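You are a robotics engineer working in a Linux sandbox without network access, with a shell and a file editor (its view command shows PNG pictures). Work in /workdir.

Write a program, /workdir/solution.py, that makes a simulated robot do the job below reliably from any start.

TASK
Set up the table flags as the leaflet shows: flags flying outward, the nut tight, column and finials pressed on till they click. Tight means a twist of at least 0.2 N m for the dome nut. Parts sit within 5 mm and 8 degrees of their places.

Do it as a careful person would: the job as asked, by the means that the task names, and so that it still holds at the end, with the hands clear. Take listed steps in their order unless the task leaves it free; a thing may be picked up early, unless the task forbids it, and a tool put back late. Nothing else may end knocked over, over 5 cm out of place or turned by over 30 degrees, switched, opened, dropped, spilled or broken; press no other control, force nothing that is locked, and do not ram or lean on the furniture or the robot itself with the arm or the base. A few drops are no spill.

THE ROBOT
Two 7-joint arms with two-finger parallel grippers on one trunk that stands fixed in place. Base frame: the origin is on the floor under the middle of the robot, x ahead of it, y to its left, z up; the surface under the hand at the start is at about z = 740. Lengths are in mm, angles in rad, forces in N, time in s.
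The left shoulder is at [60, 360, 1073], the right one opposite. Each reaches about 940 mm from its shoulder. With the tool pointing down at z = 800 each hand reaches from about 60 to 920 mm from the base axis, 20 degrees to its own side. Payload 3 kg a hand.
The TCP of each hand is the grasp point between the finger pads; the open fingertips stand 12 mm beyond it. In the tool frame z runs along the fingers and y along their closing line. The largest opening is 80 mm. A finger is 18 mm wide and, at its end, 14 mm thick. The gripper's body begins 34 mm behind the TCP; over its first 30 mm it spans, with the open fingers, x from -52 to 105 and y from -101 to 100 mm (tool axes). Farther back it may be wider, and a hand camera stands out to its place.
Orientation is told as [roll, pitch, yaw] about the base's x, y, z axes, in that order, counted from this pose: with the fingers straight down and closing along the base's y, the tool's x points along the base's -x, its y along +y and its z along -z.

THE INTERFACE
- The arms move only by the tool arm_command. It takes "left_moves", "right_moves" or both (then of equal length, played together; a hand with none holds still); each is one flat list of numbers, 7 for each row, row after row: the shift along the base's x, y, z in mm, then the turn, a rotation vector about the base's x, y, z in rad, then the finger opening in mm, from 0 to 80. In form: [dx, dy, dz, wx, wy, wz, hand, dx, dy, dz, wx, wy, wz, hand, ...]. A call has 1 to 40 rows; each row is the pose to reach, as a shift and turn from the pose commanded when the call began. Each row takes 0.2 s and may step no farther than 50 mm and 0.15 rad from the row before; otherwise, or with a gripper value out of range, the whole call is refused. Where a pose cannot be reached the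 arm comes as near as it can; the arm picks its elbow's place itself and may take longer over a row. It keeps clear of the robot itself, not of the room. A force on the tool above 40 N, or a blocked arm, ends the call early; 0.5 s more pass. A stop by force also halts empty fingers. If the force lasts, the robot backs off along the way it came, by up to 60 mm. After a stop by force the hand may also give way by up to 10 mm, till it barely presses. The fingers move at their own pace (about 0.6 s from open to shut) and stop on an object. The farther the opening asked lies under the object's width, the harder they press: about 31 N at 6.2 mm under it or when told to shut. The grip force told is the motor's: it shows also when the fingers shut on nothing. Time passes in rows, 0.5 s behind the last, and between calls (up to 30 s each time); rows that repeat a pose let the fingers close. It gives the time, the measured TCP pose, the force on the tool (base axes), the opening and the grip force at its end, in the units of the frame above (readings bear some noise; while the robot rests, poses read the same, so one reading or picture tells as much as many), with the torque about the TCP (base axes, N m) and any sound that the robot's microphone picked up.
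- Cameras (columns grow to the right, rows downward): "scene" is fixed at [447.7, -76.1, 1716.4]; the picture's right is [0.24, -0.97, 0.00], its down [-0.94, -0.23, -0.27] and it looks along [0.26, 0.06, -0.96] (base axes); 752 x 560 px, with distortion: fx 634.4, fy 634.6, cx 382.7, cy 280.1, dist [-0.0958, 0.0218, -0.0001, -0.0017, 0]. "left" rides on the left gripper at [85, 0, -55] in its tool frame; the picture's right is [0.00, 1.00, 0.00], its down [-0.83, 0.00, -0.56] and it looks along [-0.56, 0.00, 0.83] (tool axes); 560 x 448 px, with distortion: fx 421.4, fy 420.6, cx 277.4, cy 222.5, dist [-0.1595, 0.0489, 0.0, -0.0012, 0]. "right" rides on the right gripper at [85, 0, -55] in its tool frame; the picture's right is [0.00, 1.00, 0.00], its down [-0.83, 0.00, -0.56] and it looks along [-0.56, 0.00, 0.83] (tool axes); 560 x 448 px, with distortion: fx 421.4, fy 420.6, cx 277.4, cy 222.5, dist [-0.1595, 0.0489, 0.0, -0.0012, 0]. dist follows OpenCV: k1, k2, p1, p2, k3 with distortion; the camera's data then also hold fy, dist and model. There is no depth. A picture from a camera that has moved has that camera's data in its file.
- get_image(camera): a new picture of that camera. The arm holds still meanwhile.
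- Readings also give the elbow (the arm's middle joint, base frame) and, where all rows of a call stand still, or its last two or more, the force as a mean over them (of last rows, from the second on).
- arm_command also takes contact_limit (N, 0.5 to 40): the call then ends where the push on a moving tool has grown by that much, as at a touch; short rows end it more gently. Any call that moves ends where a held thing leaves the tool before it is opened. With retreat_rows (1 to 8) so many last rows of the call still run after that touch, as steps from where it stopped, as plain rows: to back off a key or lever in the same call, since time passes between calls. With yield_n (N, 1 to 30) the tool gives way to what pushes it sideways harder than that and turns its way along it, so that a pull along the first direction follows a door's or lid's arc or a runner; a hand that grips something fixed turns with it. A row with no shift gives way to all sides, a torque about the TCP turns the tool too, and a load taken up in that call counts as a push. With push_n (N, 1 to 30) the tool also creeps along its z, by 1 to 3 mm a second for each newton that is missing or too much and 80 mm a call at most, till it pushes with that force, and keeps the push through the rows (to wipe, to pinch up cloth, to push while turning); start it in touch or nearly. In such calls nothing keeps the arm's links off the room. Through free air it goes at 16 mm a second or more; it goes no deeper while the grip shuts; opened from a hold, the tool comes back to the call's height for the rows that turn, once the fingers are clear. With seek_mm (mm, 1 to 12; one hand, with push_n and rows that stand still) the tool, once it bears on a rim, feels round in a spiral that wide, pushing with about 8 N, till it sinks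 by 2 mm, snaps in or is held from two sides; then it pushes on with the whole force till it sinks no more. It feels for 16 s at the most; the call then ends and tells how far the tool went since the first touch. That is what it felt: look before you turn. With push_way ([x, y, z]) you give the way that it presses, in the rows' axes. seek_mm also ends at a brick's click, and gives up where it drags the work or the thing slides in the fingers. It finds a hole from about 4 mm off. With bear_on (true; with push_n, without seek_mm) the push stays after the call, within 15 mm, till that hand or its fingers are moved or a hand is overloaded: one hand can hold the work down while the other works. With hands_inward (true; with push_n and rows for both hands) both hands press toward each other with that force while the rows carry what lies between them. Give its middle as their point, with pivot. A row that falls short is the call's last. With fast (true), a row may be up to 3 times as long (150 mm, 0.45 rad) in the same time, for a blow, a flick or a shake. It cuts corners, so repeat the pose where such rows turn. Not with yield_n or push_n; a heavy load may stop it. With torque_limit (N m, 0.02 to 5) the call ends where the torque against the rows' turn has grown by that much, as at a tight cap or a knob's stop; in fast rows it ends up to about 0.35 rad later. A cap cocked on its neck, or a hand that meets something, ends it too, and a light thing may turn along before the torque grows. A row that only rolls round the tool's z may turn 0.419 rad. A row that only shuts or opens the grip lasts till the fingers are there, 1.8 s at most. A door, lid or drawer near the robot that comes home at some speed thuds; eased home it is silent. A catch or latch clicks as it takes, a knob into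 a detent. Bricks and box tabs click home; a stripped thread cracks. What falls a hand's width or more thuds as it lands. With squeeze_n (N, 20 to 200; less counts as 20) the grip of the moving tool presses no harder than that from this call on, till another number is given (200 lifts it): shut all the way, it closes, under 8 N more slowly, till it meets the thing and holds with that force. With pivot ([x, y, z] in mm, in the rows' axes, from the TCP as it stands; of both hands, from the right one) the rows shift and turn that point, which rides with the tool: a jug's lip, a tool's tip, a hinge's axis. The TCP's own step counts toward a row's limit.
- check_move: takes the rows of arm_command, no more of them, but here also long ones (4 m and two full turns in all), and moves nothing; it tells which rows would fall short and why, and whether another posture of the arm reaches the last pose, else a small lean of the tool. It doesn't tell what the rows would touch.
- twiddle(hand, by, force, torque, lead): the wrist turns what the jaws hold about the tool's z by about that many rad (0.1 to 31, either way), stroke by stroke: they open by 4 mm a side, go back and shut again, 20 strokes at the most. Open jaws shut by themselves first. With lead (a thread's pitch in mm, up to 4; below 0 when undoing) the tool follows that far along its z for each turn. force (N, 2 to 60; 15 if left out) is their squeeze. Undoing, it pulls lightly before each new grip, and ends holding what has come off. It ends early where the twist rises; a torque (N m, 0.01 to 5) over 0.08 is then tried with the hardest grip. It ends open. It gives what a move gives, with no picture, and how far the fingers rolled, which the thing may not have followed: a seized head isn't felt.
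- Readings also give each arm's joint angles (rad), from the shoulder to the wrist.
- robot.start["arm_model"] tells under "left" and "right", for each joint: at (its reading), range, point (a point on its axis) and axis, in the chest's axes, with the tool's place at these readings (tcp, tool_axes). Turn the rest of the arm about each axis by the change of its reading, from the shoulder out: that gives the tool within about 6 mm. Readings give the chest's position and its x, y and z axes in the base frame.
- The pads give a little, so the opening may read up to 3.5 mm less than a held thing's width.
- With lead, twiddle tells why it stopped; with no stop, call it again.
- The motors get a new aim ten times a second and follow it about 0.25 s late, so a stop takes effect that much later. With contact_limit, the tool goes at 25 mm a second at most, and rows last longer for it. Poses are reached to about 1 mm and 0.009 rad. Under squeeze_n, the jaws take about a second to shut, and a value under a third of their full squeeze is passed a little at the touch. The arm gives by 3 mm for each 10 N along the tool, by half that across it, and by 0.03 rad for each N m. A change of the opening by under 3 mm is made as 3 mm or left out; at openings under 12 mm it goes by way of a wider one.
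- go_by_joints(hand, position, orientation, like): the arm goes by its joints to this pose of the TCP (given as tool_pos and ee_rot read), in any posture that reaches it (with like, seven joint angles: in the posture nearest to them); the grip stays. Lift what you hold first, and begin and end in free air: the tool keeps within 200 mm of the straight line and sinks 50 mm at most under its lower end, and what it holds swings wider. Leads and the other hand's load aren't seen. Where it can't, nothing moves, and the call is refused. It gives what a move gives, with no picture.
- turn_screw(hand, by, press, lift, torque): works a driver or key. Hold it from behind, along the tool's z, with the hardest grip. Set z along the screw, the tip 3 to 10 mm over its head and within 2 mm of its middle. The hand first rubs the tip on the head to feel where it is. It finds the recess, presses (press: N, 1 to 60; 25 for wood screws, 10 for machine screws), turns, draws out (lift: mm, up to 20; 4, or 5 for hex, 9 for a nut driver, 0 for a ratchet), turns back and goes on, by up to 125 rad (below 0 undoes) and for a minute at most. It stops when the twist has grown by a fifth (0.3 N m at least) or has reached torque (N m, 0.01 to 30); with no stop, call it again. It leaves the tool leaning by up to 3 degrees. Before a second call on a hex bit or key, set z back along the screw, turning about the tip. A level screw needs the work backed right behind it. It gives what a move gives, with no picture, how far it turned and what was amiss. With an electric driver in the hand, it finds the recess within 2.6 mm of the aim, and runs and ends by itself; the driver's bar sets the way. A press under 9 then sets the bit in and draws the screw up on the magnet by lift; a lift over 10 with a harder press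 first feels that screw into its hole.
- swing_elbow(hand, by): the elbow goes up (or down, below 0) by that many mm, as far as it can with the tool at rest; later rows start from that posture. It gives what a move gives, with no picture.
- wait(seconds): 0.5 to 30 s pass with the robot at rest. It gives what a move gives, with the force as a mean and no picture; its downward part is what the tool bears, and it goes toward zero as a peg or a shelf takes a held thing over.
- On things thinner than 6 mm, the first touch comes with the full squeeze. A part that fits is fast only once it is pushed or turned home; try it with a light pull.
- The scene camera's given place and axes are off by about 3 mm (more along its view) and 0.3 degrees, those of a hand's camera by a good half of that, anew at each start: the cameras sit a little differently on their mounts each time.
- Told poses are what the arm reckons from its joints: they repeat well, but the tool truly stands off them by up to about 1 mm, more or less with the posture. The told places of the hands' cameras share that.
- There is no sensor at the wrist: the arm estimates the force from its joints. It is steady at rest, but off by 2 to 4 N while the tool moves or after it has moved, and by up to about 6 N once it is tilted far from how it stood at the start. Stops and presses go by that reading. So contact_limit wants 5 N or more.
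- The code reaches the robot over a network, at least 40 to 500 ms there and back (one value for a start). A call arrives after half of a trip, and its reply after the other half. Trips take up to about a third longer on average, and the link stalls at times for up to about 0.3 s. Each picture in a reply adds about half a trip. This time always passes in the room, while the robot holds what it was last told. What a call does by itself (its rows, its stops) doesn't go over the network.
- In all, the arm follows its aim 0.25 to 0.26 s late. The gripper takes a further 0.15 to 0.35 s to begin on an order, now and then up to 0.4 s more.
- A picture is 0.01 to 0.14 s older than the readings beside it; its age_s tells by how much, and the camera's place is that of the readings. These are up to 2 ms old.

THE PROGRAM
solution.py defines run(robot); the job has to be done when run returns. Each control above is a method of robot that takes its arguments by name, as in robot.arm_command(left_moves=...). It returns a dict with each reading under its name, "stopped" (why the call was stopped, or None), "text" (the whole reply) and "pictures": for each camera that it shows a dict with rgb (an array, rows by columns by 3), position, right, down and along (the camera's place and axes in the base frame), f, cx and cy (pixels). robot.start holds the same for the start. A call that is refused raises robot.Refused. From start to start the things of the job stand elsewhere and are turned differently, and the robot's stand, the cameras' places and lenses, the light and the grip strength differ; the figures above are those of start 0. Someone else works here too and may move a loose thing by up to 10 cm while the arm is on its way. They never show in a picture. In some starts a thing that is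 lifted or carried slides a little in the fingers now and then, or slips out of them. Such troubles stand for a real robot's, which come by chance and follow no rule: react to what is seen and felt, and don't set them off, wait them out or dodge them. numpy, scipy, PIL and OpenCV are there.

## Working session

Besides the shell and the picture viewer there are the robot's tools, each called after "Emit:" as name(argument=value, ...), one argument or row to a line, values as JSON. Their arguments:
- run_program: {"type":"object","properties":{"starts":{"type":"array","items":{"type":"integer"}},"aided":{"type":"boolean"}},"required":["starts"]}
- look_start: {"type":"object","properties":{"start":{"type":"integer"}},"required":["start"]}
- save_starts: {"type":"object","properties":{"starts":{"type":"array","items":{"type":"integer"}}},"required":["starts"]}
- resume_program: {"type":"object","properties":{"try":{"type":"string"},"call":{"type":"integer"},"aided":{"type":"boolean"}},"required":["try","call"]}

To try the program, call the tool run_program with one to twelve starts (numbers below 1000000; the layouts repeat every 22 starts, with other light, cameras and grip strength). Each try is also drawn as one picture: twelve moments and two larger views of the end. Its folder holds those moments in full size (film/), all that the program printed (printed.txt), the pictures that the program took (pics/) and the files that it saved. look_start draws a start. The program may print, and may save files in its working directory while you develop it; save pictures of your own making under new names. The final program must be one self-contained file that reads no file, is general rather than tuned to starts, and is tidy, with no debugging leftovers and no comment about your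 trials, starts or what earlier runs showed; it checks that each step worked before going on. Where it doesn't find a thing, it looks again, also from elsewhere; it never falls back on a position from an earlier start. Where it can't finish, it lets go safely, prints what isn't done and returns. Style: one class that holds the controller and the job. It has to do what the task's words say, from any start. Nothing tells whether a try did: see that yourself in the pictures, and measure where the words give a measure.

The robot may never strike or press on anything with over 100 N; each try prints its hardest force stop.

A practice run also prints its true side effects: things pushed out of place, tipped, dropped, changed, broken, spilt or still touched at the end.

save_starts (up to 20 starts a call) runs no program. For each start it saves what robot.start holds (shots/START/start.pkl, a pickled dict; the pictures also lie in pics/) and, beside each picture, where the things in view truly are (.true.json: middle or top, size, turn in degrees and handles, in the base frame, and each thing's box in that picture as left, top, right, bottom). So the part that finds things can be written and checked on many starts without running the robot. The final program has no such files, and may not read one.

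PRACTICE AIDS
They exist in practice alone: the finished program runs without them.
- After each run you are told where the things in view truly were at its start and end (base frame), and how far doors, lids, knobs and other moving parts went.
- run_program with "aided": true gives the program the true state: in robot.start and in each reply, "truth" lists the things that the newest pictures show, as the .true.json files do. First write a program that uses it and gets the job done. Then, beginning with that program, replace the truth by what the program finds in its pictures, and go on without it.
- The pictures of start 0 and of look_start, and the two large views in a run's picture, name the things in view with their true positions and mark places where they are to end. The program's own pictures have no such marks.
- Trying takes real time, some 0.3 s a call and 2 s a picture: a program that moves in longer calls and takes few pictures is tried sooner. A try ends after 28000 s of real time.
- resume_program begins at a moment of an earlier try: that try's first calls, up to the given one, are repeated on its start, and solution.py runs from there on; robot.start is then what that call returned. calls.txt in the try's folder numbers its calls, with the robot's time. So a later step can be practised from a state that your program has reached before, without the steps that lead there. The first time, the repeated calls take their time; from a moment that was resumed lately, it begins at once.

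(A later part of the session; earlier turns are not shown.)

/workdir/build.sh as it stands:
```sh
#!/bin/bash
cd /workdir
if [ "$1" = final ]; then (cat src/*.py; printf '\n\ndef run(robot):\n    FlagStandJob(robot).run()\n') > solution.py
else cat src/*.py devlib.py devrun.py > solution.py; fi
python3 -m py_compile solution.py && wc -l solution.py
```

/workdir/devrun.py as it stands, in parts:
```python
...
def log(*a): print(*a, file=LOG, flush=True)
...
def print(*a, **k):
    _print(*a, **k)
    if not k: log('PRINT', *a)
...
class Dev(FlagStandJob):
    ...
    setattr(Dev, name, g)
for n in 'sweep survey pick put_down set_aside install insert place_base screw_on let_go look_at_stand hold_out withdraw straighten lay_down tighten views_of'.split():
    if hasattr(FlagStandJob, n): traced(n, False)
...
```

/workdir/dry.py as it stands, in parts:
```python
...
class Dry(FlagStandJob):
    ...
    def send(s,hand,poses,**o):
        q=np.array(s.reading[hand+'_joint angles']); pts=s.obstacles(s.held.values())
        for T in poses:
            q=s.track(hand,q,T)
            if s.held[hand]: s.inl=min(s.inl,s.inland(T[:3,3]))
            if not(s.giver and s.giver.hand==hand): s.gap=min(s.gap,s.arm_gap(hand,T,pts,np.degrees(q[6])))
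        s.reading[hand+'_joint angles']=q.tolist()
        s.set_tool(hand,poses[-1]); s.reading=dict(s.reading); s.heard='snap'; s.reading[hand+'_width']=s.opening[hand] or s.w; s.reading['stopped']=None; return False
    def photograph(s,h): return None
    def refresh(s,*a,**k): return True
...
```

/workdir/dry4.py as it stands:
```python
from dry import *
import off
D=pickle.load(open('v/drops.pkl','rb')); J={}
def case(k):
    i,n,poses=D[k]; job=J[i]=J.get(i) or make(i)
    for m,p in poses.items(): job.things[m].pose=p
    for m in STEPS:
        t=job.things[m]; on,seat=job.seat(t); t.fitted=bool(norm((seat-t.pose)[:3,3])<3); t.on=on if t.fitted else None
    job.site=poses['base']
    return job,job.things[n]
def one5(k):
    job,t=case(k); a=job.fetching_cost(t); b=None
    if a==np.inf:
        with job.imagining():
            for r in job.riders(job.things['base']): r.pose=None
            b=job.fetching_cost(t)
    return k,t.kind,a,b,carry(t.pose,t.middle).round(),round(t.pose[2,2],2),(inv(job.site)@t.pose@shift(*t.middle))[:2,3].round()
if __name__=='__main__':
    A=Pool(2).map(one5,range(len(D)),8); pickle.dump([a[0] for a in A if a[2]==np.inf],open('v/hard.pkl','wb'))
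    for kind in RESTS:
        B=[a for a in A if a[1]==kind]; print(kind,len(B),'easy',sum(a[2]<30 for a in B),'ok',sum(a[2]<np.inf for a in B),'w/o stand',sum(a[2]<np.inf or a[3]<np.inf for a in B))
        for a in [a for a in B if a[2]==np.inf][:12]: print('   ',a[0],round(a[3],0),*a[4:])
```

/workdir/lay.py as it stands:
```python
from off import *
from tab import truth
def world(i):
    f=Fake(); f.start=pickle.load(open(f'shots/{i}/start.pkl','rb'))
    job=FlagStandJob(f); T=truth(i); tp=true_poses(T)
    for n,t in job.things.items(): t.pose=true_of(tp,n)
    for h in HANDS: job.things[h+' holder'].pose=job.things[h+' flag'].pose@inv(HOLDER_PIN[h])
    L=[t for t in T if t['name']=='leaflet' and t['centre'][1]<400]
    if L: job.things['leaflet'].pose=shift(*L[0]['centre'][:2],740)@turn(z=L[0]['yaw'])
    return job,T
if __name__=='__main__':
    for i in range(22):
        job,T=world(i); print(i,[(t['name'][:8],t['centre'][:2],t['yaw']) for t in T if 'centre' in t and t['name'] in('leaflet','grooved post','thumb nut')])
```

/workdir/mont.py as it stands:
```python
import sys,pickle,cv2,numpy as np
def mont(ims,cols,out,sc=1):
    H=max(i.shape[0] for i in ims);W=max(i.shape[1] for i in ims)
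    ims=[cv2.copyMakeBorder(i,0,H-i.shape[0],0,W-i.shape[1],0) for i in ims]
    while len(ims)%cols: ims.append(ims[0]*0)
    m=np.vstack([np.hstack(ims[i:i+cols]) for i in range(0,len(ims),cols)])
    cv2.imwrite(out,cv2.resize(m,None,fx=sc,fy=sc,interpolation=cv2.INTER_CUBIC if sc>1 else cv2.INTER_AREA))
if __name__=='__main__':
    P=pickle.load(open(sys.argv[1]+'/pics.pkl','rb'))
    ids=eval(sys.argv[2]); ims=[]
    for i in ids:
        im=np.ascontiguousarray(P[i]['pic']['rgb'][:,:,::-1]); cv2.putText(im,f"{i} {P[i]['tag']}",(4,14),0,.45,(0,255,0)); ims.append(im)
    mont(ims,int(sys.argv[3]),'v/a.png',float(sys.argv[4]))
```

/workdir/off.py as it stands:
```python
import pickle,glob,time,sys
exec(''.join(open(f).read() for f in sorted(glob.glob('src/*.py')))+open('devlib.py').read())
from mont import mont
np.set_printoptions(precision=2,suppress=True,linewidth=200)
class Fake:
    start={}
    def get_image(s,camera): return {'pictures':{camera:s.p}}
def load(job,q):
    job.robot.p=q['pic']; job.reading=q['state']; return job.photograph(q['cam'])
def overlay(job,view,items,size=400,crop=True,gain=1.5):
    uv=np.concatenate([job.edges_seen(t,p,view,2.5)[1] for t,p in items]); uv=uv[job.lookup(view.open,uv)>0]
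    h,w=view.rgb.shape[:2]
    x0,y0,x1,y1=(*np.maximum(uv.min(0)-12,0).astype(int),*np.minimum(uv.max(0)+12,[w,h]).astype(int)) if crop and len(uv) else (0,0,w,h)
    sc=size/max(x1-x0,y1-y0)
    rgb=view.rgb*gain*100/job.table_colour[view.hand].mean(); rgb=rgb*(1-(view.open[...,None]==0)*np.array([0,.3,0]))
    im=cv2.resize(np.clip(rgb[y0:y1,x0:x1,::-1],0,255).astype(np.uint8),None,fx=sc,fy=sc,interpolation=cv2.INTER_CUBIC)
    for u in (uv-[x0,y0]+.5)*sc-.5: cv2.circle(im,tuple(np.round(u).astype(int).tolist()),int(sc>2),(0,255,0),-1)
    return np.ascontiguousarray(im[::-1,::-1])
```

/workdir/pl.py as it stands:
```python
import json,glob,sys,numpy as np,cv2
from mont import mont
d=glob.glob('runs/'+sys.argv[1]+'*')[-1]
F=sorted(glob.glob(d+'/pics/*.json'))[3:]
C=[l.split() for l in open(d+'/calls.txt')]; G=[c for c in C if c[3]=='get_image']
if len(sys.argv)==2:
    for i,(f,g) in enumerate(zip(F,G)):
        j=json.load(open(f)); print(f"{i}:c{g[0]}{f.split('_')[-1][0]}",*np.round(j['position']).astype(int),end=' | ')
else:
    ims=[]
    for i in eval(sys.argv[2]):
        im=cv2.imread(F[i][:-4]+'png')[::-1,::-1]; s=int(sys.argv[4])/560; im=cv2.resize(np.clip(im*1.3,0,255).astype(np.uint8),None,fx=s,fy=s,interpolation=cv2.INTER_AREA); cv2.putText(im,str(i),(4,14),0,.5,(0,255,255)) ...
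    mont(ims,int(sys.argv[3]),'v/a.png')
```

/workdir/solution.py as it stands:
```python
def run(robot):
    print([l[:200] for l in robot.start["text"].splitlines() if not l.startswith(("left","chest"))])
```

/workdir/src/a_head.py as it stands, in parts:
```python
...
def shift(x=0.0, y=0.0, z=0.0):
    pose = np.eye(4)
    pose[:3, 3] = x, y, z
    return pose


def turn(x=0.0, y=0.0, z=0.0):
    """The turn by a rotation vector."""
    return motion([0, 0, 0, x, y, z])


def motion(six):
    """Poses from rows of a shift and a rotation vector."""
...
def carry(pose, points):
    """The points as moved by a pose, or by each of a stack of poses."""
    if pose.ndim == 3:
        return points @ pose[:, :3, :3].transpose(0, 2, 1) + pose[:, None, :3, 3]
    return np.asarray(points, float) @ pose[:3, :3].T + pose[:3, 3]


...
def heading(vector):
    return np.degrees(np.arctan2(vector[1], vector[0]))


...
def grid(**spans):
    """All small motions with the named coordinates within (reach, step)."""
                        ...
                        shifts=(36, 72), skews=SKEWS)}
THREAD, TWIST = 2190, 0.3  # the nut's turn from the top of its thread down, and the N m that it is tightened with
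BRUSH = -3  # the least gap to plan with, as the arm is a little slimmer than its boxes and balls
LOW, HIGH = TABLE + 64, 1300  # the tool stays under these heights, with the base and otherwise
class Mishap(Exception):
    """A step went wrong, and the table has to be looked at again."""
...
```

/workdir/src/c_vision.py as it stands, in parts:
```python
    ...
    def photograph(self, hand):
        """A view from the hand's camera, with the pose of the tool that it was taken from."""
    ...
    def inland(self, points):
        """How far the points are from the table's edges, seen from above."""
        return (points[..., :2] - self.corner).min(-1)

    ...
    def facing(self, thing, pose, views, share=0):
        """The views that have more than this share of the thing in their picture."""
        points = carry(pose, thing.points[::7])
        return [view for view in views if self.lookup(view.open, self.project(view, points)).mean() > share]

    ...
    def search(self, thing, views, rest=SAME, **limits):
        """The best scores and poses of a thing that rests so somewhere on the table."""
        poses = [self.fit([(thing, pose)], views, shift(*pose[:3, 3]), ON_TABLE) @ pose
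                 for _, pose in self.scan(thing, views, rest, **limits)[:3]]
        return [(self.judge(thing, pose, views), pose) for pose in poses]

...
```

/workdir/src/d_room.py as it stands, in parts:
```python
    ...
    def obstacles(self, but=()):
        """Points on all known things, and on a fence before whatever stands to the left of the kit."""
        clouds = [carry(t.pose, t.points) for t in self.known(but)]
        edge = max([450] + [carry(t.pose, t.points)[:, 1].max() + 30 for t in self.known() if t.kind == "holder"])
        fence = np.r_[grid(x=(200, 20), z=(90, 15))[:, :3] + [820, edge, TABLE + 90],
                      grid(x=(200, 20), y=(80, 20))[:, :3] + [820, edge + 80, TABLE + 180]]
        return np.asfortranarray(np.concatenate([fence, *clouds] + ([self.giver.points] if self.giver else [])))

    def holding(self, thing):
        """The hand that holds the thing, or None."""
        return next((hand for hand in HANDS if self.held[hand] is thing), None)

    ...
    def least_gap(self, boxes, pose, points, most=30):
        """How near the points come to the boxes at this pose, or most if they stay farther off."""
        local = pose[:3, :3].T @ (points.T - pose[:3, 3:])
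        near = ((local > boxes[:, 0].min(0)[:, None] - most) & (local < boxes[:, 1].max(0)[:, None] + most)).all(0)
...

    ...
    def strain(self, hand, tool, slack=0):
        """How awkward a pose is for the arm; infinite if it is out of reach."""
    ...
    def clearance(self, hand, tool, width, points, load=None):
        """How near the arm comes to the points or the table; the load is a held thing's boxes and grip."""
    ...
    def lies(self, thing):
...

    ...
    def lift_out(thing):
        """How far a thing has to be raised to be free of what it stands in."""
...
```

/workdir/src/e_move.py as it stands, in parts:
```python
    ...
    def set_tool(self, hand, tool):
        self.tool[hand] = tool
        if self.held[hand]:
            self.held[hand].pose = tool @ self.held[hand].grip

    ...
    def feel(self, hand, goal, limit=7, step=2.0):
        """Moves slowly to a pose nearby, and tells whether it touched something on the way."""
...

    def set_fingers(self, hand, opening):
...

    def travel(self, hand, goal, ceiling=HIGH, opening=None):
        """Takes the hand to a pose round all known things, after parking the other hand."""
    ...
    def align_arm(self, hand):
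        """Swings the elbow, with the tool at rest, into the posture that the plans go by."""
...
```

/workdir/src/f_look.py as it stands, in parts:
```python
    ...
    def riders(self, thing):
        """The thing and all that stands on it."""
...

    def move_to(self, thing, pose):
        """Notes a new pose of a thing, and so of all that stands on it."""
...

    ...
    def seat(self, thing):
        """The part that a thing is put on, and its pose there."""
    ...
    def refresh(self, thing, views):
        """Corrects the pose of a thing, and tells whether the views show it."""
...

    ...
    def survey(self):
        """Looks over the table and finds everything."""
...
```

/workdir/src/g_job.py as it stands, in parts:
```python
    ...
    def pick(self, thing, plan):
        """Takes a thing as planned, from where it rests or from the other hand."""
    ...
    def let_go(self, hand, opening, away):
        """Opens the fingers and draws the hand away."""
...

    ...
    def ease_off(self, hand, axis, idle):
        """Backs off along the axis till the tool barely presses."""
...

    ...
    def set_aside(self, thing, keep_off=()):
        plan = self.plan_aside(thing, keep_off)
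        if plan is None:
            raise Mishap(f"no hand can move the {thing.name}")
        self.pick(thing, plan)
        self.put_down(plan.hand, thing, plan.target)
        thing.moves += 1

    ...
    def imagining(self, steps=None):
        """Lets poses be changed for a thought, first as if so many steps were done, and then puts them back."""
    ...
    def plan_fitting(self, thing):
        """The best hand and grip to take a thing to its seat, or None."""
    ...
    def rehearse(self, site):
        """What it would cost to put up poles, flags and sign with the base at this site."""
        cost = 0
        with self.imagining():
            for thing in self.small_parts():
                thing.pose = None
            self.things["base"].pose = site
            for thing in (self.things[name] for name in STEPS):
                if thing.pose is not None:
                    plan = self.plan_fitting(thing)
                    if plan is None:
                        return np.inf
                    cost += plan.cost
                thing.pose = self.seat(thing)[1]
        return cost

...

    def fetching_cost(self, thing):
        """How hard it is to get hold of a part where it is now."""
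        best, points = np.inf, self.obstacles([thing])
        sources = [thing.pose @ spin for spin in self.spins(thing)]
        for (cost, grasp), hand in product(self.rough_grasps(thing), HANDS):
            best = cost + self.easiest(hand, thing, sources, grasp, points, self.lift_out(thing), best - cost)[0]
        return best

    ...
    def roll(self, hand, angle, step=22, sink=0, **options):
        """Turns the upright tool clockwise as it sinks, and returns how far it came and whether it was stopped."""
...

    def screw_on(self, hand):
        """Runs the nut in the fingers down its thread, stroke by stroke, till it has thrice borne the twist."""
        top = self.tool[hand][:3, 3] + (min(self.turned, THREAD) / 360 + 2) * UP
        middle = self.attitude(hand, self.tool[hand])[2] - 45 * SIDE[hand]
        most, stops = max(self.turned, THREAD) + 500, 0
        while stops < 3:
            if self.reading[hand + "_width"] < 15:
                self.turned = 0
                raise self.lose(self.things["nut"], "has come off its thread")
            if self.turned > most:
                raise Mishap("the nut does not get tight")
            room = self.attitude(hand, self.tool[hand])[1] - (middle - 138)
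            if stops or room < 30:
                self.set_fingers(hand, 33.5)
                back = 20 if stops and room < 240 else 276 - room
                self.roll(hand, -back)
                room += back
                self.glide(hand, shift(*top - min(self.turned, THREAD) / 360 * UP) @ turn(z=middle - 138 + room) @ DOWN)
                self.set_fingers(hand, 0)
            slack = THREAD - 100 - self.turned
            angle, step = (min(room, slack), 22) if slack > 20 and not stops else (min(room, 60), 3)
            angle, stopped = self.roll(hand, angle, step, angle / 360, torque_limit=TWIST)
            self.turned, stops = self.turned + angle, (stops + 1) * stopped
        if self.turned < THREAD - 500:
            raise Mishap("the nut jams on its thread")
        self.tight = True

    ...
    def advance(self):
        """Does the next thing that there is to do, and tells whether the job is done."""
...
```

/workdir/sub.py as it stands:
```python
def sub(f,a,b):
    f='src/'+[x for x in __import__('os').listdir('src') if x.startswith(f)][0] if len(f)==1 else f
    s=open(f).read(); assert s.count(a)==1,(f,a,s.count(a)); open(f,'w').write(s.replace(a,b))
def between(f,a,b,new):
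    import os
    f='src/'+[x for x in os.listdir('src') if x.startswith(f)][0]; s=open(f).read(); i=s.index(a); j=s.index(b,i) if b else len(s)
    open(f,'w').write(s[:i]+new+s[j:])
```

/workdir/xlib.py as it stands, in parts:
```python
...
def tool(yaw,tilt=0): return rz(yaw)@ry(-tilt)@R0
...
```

```bash
cd /workdir && kill -- -$(cat /tmp/bash_jobs.1000/a0fe2070dcf2/pid); tail -n +22 /tmp/bash_jobs.1000/a0fe2070dcf2/stdout; export OMP_NUM_THREADS=1 OPENBLAS_NUM_THREADS=1 MALLOC_TRIM_THRESHOLD_=1000000000 MALLOC_MMAP_THRESHOLD_=1000000000 && python3 - <<'E'
from sub import *
sub('g','''        if plan is None:
            raise Mishap(f"no hand can move the {thing.name}")
        self.pick(thing, plan)
        self.put_down''','''        if plan is None:
            self.make_room(thing)
            return
        self.pick(thing, plan)
        self.put_down''')
sub('g','''            self.things["base"].pose = site
            for thing in (self.things[name] for name in STEPS):
                if thing.pose is not None:
                    plan = self.plan_fitting(thing)
''','''            self.move_to(self.things["base"], site)
            for thing in (self.things[name] for name in STEPS):
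                if thing.pose is not None and not thing.fitted:
                    if self.lies(thing):
                        thing.pose = self.seat(thing)[1]
                    plan = self.plan_fitting(thing)
''')
sub('g','''    def fetching_cost(self, thing):''','''    def plan_room(self, thing):
        """A plan to carry the stand by the top of its column to where it lets a hand get at a part, or None."""
        base = self.things["base"]
        stand = self.riders(base)
        if carry(thing.pose, thing.points)[:, 2].min() > TABLE + 15:
            stand.append(thing)
        others, own = self.obstacles(stand), np.concatenate([carry(t.pose, t.points) for t in stand])
        handle = base.pose @ STAND_HANDLE
        own = own[own[:, 2] > handle[2, 3] + 7]

        def room(move):
            return min(self.least_gap(t.boxes, move @ t.pose, others) for t in stand)

        def effort(hand, tool, moves):
            return max(self.strain(hand, move @ raised) + np.interp(
                self.clearance(hand, move @ raised, NUT_OPENING, np.r_[others, carry(move, own)]), (1, 10), (20, 0), np.inf)
                for move, raised in product(moves, [shift(z=z) @ tool for z in range(0, 240, 40)]))

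        grips = [(hand, handle @ turn(z=yaw) @ DOWN) for hand, yaw in product(HANDS, range(0, 360, 5))]
        grips = [grip for grip in grips if effort(*grip, [SAME]) < np.inf]
        best, least = Record(cost=np.inf), min(room(SAME) - 1, 5)
        for six in sorted(grid(x=(120, 30), y=(90, 30), rz=(60, 15)), key=norm)[1:]:
            cost, moves = norm(six) / 4, handle @ motion(np.linspace(six, 0, 10)) @ inv(handle)
            if cost > best.cost - 20:
                break
            if self.inland(carry(moves[0] @ base.pose, base.points)).min() < 0 or any(room(m) < least for m in moves):
                continue
            with self.imagining():
                for part in stand:
                    part.pose = moves[0] @ part.pose
                cost += self.fetching_cost(thing)
                if cost < best.cost:
                    carrying, grip = min([(effort(*g, moves[::3]), g) for g in grips], key=first, default=(np.inf, None))
                    cost += carrying + min(self.rehearse(base.pose), 80) / 2
                if cost < best.cost:
                    best = Record(cost=cost, hand=grip[0], grasp=inv(base.pose) @ moves[0] @ grip[1], target=base.pose)
        return best if best.cost < np.inf else None

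    def make_room(self, thing):
        """Moves the stand out of the way of a part that no hand can get at."""
        base = self.things["base"]
        plan = self.things["column"].fitted and base.moves < 4 and not self.holding(thing) and self.plan_room(thing)
        if not plan:
            raise Mishap(f"no hand can move the {thing.name}")
        hand, clear = plan.hand, shift(z=210)
        base.moves += 1
        self.travel(hand, clear @ base.pose @ plan.grasp, opening=NUT_OPENING)
        self.align_arm(hand)
        try:
            for height in (110, 30, 0):
                if not self.refresh(base, [self.photograph(hand)]) \\
                        or self.feel(hand, shift(z=height) @ base.pose @ plan.grasp, 7, 4):
                    raise Mishap("the hand does not get down to the column")
            self.set_fingers(hand, 0)
            self.held[hand], base.grip = base, inv(self.tool[hand]) @ base.pose
            for pose in (base.pose, plan.target):
                if self.feel(hand, shift(z=self.lift_out(base)) @ pose @ inv(base.grip), 20, 3):
                    break
            self.feel(hand, shift(z=-17) @ self.tool[hand], 12, 1.5)
            self.ease_off(hand, UP, 0)
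        finally:
            self.let_go(hand, NUT_OPENING, clear @ self.tool[hand])
        self.survey()

    def fetching_cost(self, thing):''')
sub('g','self.set_fingers(hand, 33.5)','self.set_fingers(hand, NUT_OPENING)')
sub('a','''BRUSH = -3''','''STAND_HANDLE, NUT_OPENING = shift(0, 12, 88.5), 33.5  # where the whole stand is gripped, and what just clears the nut
BRUSH = -3''')
sub('e','''            self.held[hand].pose = tool @ self.held[hand].grip''','''            self.move_to(self.held[hand], tool @ self.held[hand].grip)''')
E
cat > dry5.py <<'E'
from dry4 import *
# full recovery of drop cases
def one7(k):
    J.clear(); job,t=case(k); off.print=lambda *a:job.out.append('!!'+' '.join(map(str,a))); job.tight=job.things['nut'].fitted; t.taken=SAME; t0=time.process_time(); mr=job.make_room
    def make_room(th):
        b=job.things['base']; p=b.pose; ride=carry(th.pose,th.points)[:,2].min()>755; job.w=26; mr(th); m=inv(p)@b.pose; job.out.append(f'ROOM{m[:2,3].round()}{heading(m[:,0]):.0f}')
        if ride: th.pose=b.pose@inv(p)@th.pose
    job.make_room=make_room; ok=False
    try:
        job.survey()
        for _ in range(40):
            if job.advance(): ok=True; break
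    except Exception as e: job.out.append('FAIL '+(str(e) if isinstance(e,Mishap) else " ".join(traceback.format_exc().split())[-250:]))
    return ok,f"{k} {t.name} {time.process_time()-t0:.0f}s g{job.gap:.0f} "+' '.join(x.split('g-')[0].split('@')[0] for x in job.out if x[0] in 'RF!' or t.kind[:3] in x)[:300]
if __name__=='__main__':
    H=pickle.load(open('v/hard.pkl','rb'))
    for ok,r in Pool(2).imap(one7,eval(sys.argv[1])): print('ok ' if ok else 'BAD',r,flush=True)
E
timeout 570 python3 dry5.py "H[:14]"
```

```text
BAD 11 left flag 33s g13 ROOM[ 36. -88.]30 lfla:L19/90>648,235 lfla:L2/90 lfla:R12/0g8.1 FAIL  File "<string>", line 1915, in advance File "<string>", line 1847, in install File "<string>", line 1769, in insert File "<string>", line 1736, in line_up File "<string>", line 486, in facing AttributeError: 'NoneType' object has 
BAD 15 left finial 34s g13 ROOM[ 0. 30.]-0 lfin:L14/90>630,91 lfin:L10/80 lfin:R13/5g4.0 lfin:L7/0 FAIL  File "<string>", line 1928, in advance File "<string>", line 1847, in install File "<string>", line 1769, in insert File "<string>", line 1736, in line_up File "<string>", line 486, in facing AttributeError: 'NoneType' obj
BAD 34 left finial 32s g-13 ROOM[27.  0.]-15 lfin:L9/80>630,44 lfin:R4/90 lfin:L21/0g2.0 FAIL  File "<string>", line 1915, in advance File "<string>", line 1847, in install File "<string>", line 1769, in insert File "<string>", line 1736, in line_up File "<string>", line 486, in facing AttributeError: 'NoneType' object has no 
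BAD 51 left flag 19s g-35 ROOM[120.  30.]0 lfla:L34/90>620,278 lfla:L2/90 lfla:R18/0g8.1 FAIL  File "<string>", line 1915, in advance File "<string>", line 1847, in install File "<string>", line 1769, in insert File "<string>", line 1736, in line_up File "<string>", line 486, in facing AttributeError: 'NoneType' object has n
BAD 66 nut 139s g15 ROOM[-27.   0.]15 nut:L74/54>645,245 nut:L1/90 nut:R19/0g1.0 nut:L3/0 FAIL  File "<string>", line 1928, in advance File "<string>", line 1847, in install File "<string>", line 1769, in insert File "<string>", line 1736, in line_up File "<string>", line 486, in facing AttributeError: 'NoneType' objec
BAD 76 left finial 79s g7 ROOM[-3. 30.]-15 lfin:L35/90>674,225 lfin:L0/90 lfin:R11/0g6.0 lfin:L9/20 FAIL  File "<string>", line 1928, in advance File "<string>", line 1847, in install File "<string>", line 1769, in insert File "<string>", line 1736, in line_up File "<string>", line 486, in facing AttributeError: 'NoneType' o
BAD 77 left finial 242s g-5 ROOM[-82. -86.]45 lfin:L34/90>615,91 lfin:L1/90 lfin:R11/0g6.0 lfin:L4/0 FAIL  File "<string>", line 1928, in advance File "<string>", line 1847, in install File "<string>", line 1769, in insert File "<string>", line 1736, in line_up File "<string>", line 486, in facing AttributeError: 'NoneType' ob
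BAD 92 left flag 13s g-10 ROOM[30. -0.]0 lfla:L26/90>548,265 lfla:R11/90 lfla:L16/10g5.2 FAIL  File "<string>", line 1915, in advance File "<string>", line 1847, in install File "<string>", line 1769, in insert File "<string>", line 1736, in line_up File "<string>", line 486, in facing AttributeError: 'NoneType' object has n
BAD 96 left finial 35s g-13 ROOM[27.  0.]-15 lfin:L20/90>630,211 lfin:L5/90 lfin:R11/0g6.0 lfin:L6/0 FAIL  File "<string>", line 1928, in advance File "<string>", line 1847, in install File "<string>", line 1769, in insert File "<string>", line 1736, in line_up File "<string>", line 486, in facing AttributeError: 'NoneType' ob
BAD 103 column 3s g30 FAIL no hand can move the column
BAD 113 left finial 6s g30 FAIL  File "<string>", line 1928, in advance File "<string>", line 1847, in install File "<string>", line 1769, in insert File "<string>", line 1736, in line_up File "<string>", line 486, in facing AttributeError: 'NoneType' object has no attribute 'open'
BAD 131 nut 130s g22 ROOM[ 30. -30.]0 nut:L42/134>585,35 nut:R2/90 nut:L19/0g1.0 nut:L4/0 FAIL  File "<string>", line 1928, in advance File "<string>", line 1847, in install File "<string>", line 1769, in insert File "<string>", line 1736, in line_up File "<string>", line 486, in facing AttributeError: 'NoneType' object
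BAD 141 left finial 93s g-13 ROOM[22.  4.]-45 lfin:L19/90>674,120 lfin:L0/90 lfin:R11/0g6.0 lfin:L11/20 FAIL  File "<string>", line 1928, in advance File "<string>", line 1847, in install File "<string>", line 1769, in insert File "<string>", line 1736, in line_up File "<string>", line 486, in facing AttributeError: 'NoneType' 
BAD 144 sign 89s g-13 ROOM[24.  2.]-30 sig:L11/90>645,153 sig:L5/90 sig:R36/10 FAIL  File "<string>", line 1915, in advance File "<string>", line 1847, in install File "<string>", line 1769, in insert File "<string>", line 1736, in line_up File "<string>", line 486, in facing AttributeError: 'NoneType' object has no attr
```

```bash
cd /workdir; export OMP_NUM_THREADS=1 OPENBLAS_NUM_THREADS=1 MALLOC_TRIM_THRESHOLD_=1000000000 MALLOC_MMAP_THRESHOLD_=1000000000 && python3 - <<'E'
from sub import *
sub('dry.py',"    def photograph(s,h)","    def facing(s,*a): return True\n    def photograph(s,h)")
sub('dry.py',"if not(s.giver and s.giver.hand==hand): s.gap","if s.held[hand] is s.things['base']: s.set_tool(hand,T); pts=s.obstacles()\n            if not(s.giver and s.giver.hand==hand): s.gap")
sub('g','norm(six) / 4, handle','norm(six) / 8, handle')
E
(python3 dry5.py "H" > v/d5.txt 2>&1 &) ; sleep 570; cat v/d5.txt
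```

```text
ok  11 left flag 34s g5 ROOM[ 36. -88.]30 lfla:L19/90>648,235 lfla:L2/90 lfla:R12/0g8.1 rfla:R17/20
ok  15 left finial 35s g7 ROOM[ 0. 30.]-0 lfin:L14/90>630,91 lfin:L10/80 lfin:R13/5g4.0 lfin:L7/0 rfin:R4/0
ok  34 left finial 33s g16 ROOM[27.  0.]-15 lfin:L9/80>630,44 lfin:R4/90 lfin:L21/0g2.0 rfin:R4/0
ok  51 left flag 21s g5 ROOM[120.  30.]0 lfla:L34/90>620,278 lfla:L2/90 lfla:R18/0g8.1 rfla:R7/0
ok  66 nut 139s g7 ROOM[-27.   0.]15 nut:L74/54>645,245 nut:L1/90 nut:R19/0g1.0 nut:L3/0
ok  76 left finial 90s g7 ROOM[-3. 30.]-15 lfin:L35/90>674,225 lfin:L0/90 lfin:R11/0g6.0 lfin:L9/20 rfin:R6/10
ok  77 left finial 263s g-1 ROOM[-82. -86.]45 lfin:L34/90>615,91 lfin:L1/90 lfin:R11/0g6.0 lfin:L4/0 rfin:L10/0 ROOM[50.  6.]-60
ok  92 left flag 20s g14 ROOM[ 54. -28.]-30 lfla:L13/90>545,158 lfla:R8/90 lfla:L16/0g6.5 rfla:R10/10
ok  96 left finial 41s g16 ROOM[27.  0.]-15 lfin:L20/90>630,211 lfin:L5/90 lfin:R11/0g6.0 lfin:L6/0 rfin:R3/0
BAD 103 column 2s g30 FAIL no hand can move the column
ok  113 left finial 221s g5 ROOM[24.  2.]-30 lfin:L35/90>724,319 lfin:L1/90 lfin:R11/0g6.0 lfin:L7/0 rfin:R4/0
```

```bash
cd /workdir; python3 pl.py 035_start201 | cut -d'|' -f20-45; awk '{d=$2-p; p=$2; printf "%s:%.1f%s ", $1,d,($4=="arm_command"?"":substr($4,1,2))}' runs/035_start201/calls.txt | tr ' ' '\n' | sed -n 185,300p | tr '\n' ' '
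```

```text
 19:c97l 615 104 839 | 20:c99l 617 98 814 | 21:c104l 737 214 892 | 22:c107l 802 196 891 | 23:c116l 772 205 897 | 24:c120l 536 132 854 | 25:c122l 543 142 828 | 26:c128l 730 190 907 | 27:c130l 798 171 906 | 28:c157l 476 239 1159 | 29:c159l 475 10 1158 | 30:c162l 802 9 1178 | 31:c164l 801 211 1178 | 32:c173r 476 -240 1158 | 33:c175r 475 -10 1158 | 34:c178r 801 -10 1179 | 35:c180r 800 -210 1178 | 36:c189l 763 180 935 | 37:c191l 764 181 910 | 38:c258l 629 160 1012 | 39:c260l 672 1 1011 | 40:c264l 723 350 1004 | 41:c266l 727 353 978 | 42:c273l 686 138 1073 | 43:c275l 669 202 1060 | 44:c282l 676 160 1020 
185:1.3go 186:1.0go 187:1.6 188:5.5 189:0.3ge 190:2.3 191:0.3ge 192:2.2 193:1.6 194:2.1 195:1.6 196:3.3 197:1.2 198:1.5 199:4.2 200:1.5 201:3.4 202:1.1 203:1.6 204:1.6 205:1.6 206:0.9 207:1.2 208:1.5 209:5.8 210:2.5 211:1.6 212:3.3 213:1.2 214:1.5 215:3.3 216:1.6 217:3.3 218:1.2 219:1.5 220:4.6 221:1.5 222:3.4 223:1.1 224:1.4 225:3.7 226:2.5 227:3.4 228:1.1 229:1.6 230:3.3 231:1.8 232:3.4 233:1.1 234:1.6 235:1.5 236:5.0 237:5.7 238:6.6 239:1.5 240:3.3 241:1.1 242:1.6 243:1.1 244:1.9 245:1.0 246:1.1 247:1.6 248:1.2 249:1.4 250:0.9 251:1.2 252:1.5 253:5.4 254:1.5 255:2.4 256:4.0 257:1.5 258:0.2ge 259:5.1 260:0.2ge 261:5.8 262:3.9 263:1.3 264:0.3ge 265:2.3 266:0.3ge 267:2.0 268:1.6 269:3.1 270:1.6 271:3.4 272:1.6 273:0.2ge 274:3.1 275:0.3ge 276:6.3 277:1.2 278:1.2 279:2.3 280:2.2 281:1.9 282:0.3ge 283:2.2 284:2.2 285:0.2ge 286:4.7 287:1.3go 288:1.0go 289:1.9 290:4.9 291:0.2ge 292:2.4 293:0.2ge 294:2.1 295:1.5 296:3.4 297:3.3 298:0.2ge 299:2.9 300:0.2ge 
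```

```bash
cd /workdir; cat > nutlog.py <<'E'
import glob,re,sys
for f in sum([sorted(glob.glob(f'runs/{p}*/log.txt')) for p in sys.argv[1:]],[]):
    tot=0; out=[]; m0=None; g=None
    for l in open(f):
        m=re.search(r'set_fingers\(\w+, 0\) -> None  \[.*?\] (\S+) (\S+) (\S+)',l)
        if m: m0=float(m[1]); g=m[3]
        m=re.search(r'roll\(\w+, ([\d.]+), (\d+).*-> \[(\S+),(\w+)\]  \[.*?\] (\S+)',l)
        if m:
            tot+=float(m[3]); gg=g
            if m[4]=='True': out.append(f"{tot:.0f}({float(m[3]):.0f}{'f' if m[2]=='22' else ''}:{m0:.2f}>{m[5]})")
    if out: print(f[5:-8],gg,*out)
E
python3 nutlog.py 030 031 032 034; cat v/d5.txt | tail -n +12
```

```text
030_start110 43.0 2164(14:-0.06>0.0) 2185(20:-0.02>-0.24) 2197(13:-0.07>-0.28)
030_start113 42.7 2177(27:-0.09>-0.11) 2188(11:-0.10>-0.19) 2190(1:0.02>-0.18)
030_start116 26.8 2176(26:0.00>-0.24) 2183(7:-0.06>-0.17) 2196(14:-0.03>-0.17)
030_start117 24.0 2196(46:0.07>0.04) 2221(25:0.06>0.04) 2243(22:0.12>0.1)
030_start120 27.4 2197(47:-0.13>-0.17) 2217(20:0.04>-0.18) 2219(2:-0.19>-0.05)
030_start123 39.4 2182(32:0.02>-0.08) 2193(11:0.03>-0.17) 2193(1:-0.05>-0.06)
030_start125 23.0 2170(20:-0.11>-0.02) 2207(36:0.08>-0.06) 2232(26:-0.01>-0.11)
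030_start126 21.2 2201(54:-0.03>-0.03) 2209(8:0.03>0.0) 2271(3:0.11>-0.06) 2292(21:0.02>-0.09) 2315(22:0.07>0.09)
030_start127 34.1 2196(45:0.04>-0.07) 2198(2:-0.03>-0.17) 2204(7:-0.09>-0.16)
030_start14 27.5 2177(29:-0.08>-0.07) 2203(25:-0.04>-0.12) 2230(27:-0.05>-0.05)
030_start18 23.1 2176(26:-0.01>-0.2) 2202(26:0.10>-0.07) 2220(18:0.00>-0.02)
031_start110 42.6 2176(26:-0.04>-0.15) 2181(5:-0.09>-0.16) 2194(13:-0.04>-0.23)
031_start111 23.8 2200(51:0.10>0.04) 2220(19:0.07>-0.03) 2239(19:-0.08>-0.14)
031_start112 25.6 2132(42:-0.19>-0.06) 2157(24:-0.11>-0.03) 2198(41:0.04>-0.26)
031_start114 44.5 2181(31:-0.01>-0.27) 2184(3:-0.14>-0.19) 2199(15:0.04>-0.16)
031_start116 26.9 2181(31:-0.03>-0.12) 2202(21:-0.05>-0.08) 2226(24:0.04>0.01)
031_start119 44.6 2178(43:0.09>-0.08) 2182(4:-0.10>-0.02) 2184(2:0.03>-0.04)
031_start120 27.3 48(48f:-0.17>0.01) 2186(36:-0.01>-0.15) 2214(28:-0.01>-0.26) 2237(23:-0.02>-0.05)
031_start122 38.8 2172(23:-0.02>-0.02) 2179(7:0.09>-0.03) 2190(11:0.00>-0.15)
032_start112 25.8 2177(27:0.12>-0.14) 2184(6:0.00>-0.11) 2193(9:-0.09>-0.21) 2199(5:-0.04>0.06) 2221(23:0.05>0.07) 2277(55:0.15>0.13) 2345(8:0.18>0.02) 2361(17:-0.03>-0.13) 2415(54:0.01>0.05)
032_start115 37.8 1240(239f:-0.28>0.01) 2174(50:-0.05>0.13) 2178(4:-0.16>-0.33) 2194(16:-0.16>-0.21)
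032_start116 26.9 2190(39:-0.02>-0.11) 2210(21:0.01>-0.13) 2234(24:0.08>-0.05)
032_start18 23.0 2199(49:0.06>-0.01) 2216(17:0.03>0.13) 2235(19:0.02>-0.13)
032_start20 30.4 2208(58:0.14>-0.02) 2227(19:0.03>-0.11) 2245(19:0.14>0.04)
032_start21 27.0 2232(22:0.01>-0.11) 2253(21:0.07>-0.03) 2274(21:0.08>0.11)
032_start6 41.8 2186(36:0.10>-0.03) 2209(23:0.14>-0.03) 2211(2:0.06>-0.04)
034_start112 25.9 2175(25:0.02>-0.06) 2343(49:0.08>0.06) 2360(17:0.00>0.03) 2389(28:0.02>-0.05)
034_start113 42.4 2172(21:0.07>-0.02) 2185(14:-0.10>-0.15) 2187(2:-0.07>-0.12)
034_start115 38.1 239(67f:-0.34>-0.06) 287(47:-0.18>-0.09) 2163(20:-0.09>-0.14) 2178(15:-0.09>-0.26) 2180(2:-0.33>-0.25)
034_start116 26.7 2173(23:0.00>-0.1) 2180(7:-0.15>-0.05) 2186(6:-0.02>-0.07)
034_start118 38.6 2182(49:-0.04>-0.21) 2183(1:-0.05>-0.05) 2195(12:-0.02>-0.31)
034_start121 40.2 2172(21:-0.12>-0.11) 2190(18:-0.08>-0.26) 2209(19:-0.13>-0.24)
034_start125 23.1 2179(28:-0.03>-0.25) 2184(6:-0.17>-0.13) 2202(18:-0.03>-0.17)
034_start20 30.1 2170(21:0.13>-0.06) 2194(24:0.18>0.06) 2213(19:-0.02>-0.16)
034_start21 26.8 2185(35:0.16>0.0) 2208(23:0.04>-0.05) 2210(3:-0.01>-0.02)
```

```bash
cd /workdir; python3 - <<'E'
from sub import *
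sub('g','till it has thrice borne the twist','till it has borne the twist five times')
sub('g','while stops < 3:','while stops < 5:')
sub('g','''            angle, stopped = self.roll(hand, angle, step, angle / 360, torque_limit=TWIST)
            self.turned, stops = self.turned + angle, (stops + 1) * stopped
''','''            twist = TWIST if self.turned < THREAD + 100 else LEAST_TWIST
            angle, stopped = self.roll(hand, angle, step, angle / 360, torque_limit=twist)
            self.turned += angle
            stops = stops + stopped if stopped or self.turned > THREAD else 0
''')
sub('a','''THREAD, TWIST = 2190, 0.3  # the nut's turn from the top of its thread down, and the N m that it is tightened with
''','''THREAD = 2190  # the nut's turn from the top of its thread down
TWIST, LEAST_TWIST = 0.3, 0.25  # the N m that it is tightened with, the latter where the fingers slide round it
''')
E
sleep 560;  tail -n +12 v/d5.txt
```

```text
ok  131 nut 178s g20 ROOM[ 30. -30.]0 nut:L42/134>585,35 nut:R2/90 nut:L19/0g1.0 nut:L4/0
ok  141 left finial 153s g14 ROOM[22.  4.]-45 lfin:L19/90>674,120 lfin:L0/90 lfin:R11/0g6.0 lfin:L11/20 rfin:R3/0
ok  144 sign 100s g7 ROOM[24.  2.]-30 sig:L11/90>645,153 sig:L5/90 sig:R36/10
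BAD 158 right pole 186s g30 FAIL no hand can move the right pole
ok  161 left flag 64s g19 ROOM[30. 30.]0 lfla:L20/90>638,-80 lfla:R4/90 lfla:L17/20g8.4 rfla:R9/10
ok  191 right finial 95s g5 ROOM[ -6. -58.]-30 rfin:R16/80>581,-341 rfin:R2/90 rfin:L19/0g2.0
ok  211 left finial 70s g9 ROOM[ 68. -26.]45 lfin:L16/90>615,269 lfin:L3/90 lfin:R19/0g2.0 rfin:R4/0
ok  225 right pole 20s g17 ROOM[-33.   0.]-15 rpol:L16/100>570,85 rpol:R2/90 rpol:L1/0g16.2
ok  230 left finial 24s g11 ROOM[24. 32.]-30 lfin:L12/95 lfin:R10/0g6.2 lfin:L11/20 rfin:R3/0
ok  256 sign 57s g7 ROOM[24.  2.]-30 sig:L7/90>587,77 sig:R7/90 sig:L34/10
```

```bash
cd /workdir; cat > xroom.py <<'E'

# experiment: move the stand at some stage, and let go of a part near the stand
_install = Dev.install
def install(self, thing):
    if not hasattr(self, 'stage'):
        self.rng = np.random.default_rng(int(self.robot.start['left_tool_pos'][0] * 10) + SEED)
        self.stage = self.rng.choice(['nut', 'right pole', 'left flag', 'left finial', 'sign', 'sign']); self.dropped = self.rng.choice(['left flag', 'right flag', 'left finial', 'right finial', 'sign']); log('STAGE', self.stage, self.dropped)
    if thing.name == self.stage and not self.holding(thing) and not self.lies(thing):
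        self.stage = None; b = self.things['base']; p = b.pose
        self.fetching_cost = lambda t: 0 if norm((b.pose - p)[:2, 3]) > 25 and abs(heading((inv(p) @ b.pose)[:, 0])) > 10 else np.inf
        try: self.make_room(thing)
        finally: del self.fetching_cost
        return
    _install(self, thing)
Dev.install = install
_send = Dev.send
def dropping(self, hand, poses, **o):
    t = self.held[hand]
    if t and t.name == getattr(self, 'dropped', '') and not o and len(poses) > 2:
        for i, p in enumerate(poses):
            if norm((carry(p @ t.grip, t.middle) - self.things['column'].pose[:3, 3])[:2]) < 135:
                self.dropped = ''; _send(self, hand, poses[:i + 1]); log('DROP', t.name, carry(t.pose, t.middle))
                self.robot.arm_command(**{hand + '_moves': [0] * 6 + [min(80, self.reading[hand + '_width'] + 20)]})
                return _send(self, hand, [self.tool[hand]] * 3)
    return _send(self, hand, poses, **o)
Dev.send = dropping
E
sed -i "s/tighten views_of'/tighten views_of make_room'/" devrun.py; cat ev.py; ./build.sh && (echo "SEED=1"; cat xroom.py) >> solution.py;  tail -n +22 v/d5.txt
```

```text
import sys,glob,re
for d in sorted(x for p in sys.argv[1:] for x in glob.glob('runs/'+p+'*')):
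    out=[]; names=set()
    for l in open(d+'/log.txt'):
        m=re.search(r'\[(\d+) p(\d+) t\d+\] (\w+)\((.*)',l)
        if l.startswith('PRINT') and 'set up' not in l:
            out.append('\n  !'+l[6:70].strip()); names|=set(re.findall(r'(?:left |right )?(?:column|yoke|nut|pole|flag|finial|sign|base)',l))
        elif 'Error' in l: out.append(l.strip())
        elif m and any(n in m[4][:22] for n in names) or m and m[3] in('withdraw','lay_down','straighten','find_again'):
            if m[3]=='pick': out.append(f'pick@{m[1]}/p{m[2]} '+m[4].split(',')[0].split()[-1][:3]+re.search(r'plan(\(.*?\))',l)[1].replace('tilt ',''))
            elif m[3]=='find_again': out.append('found '+re.sub(r'\s+',' ',l.split('->')[1]).replace('True ','').strip())
            elif m[3] in('put_down','withdraw','lay_down','straighten'): out.append(m[3])
    if out: print(d[5:],'; '.join(out)[:900])
2079 solution.py
```

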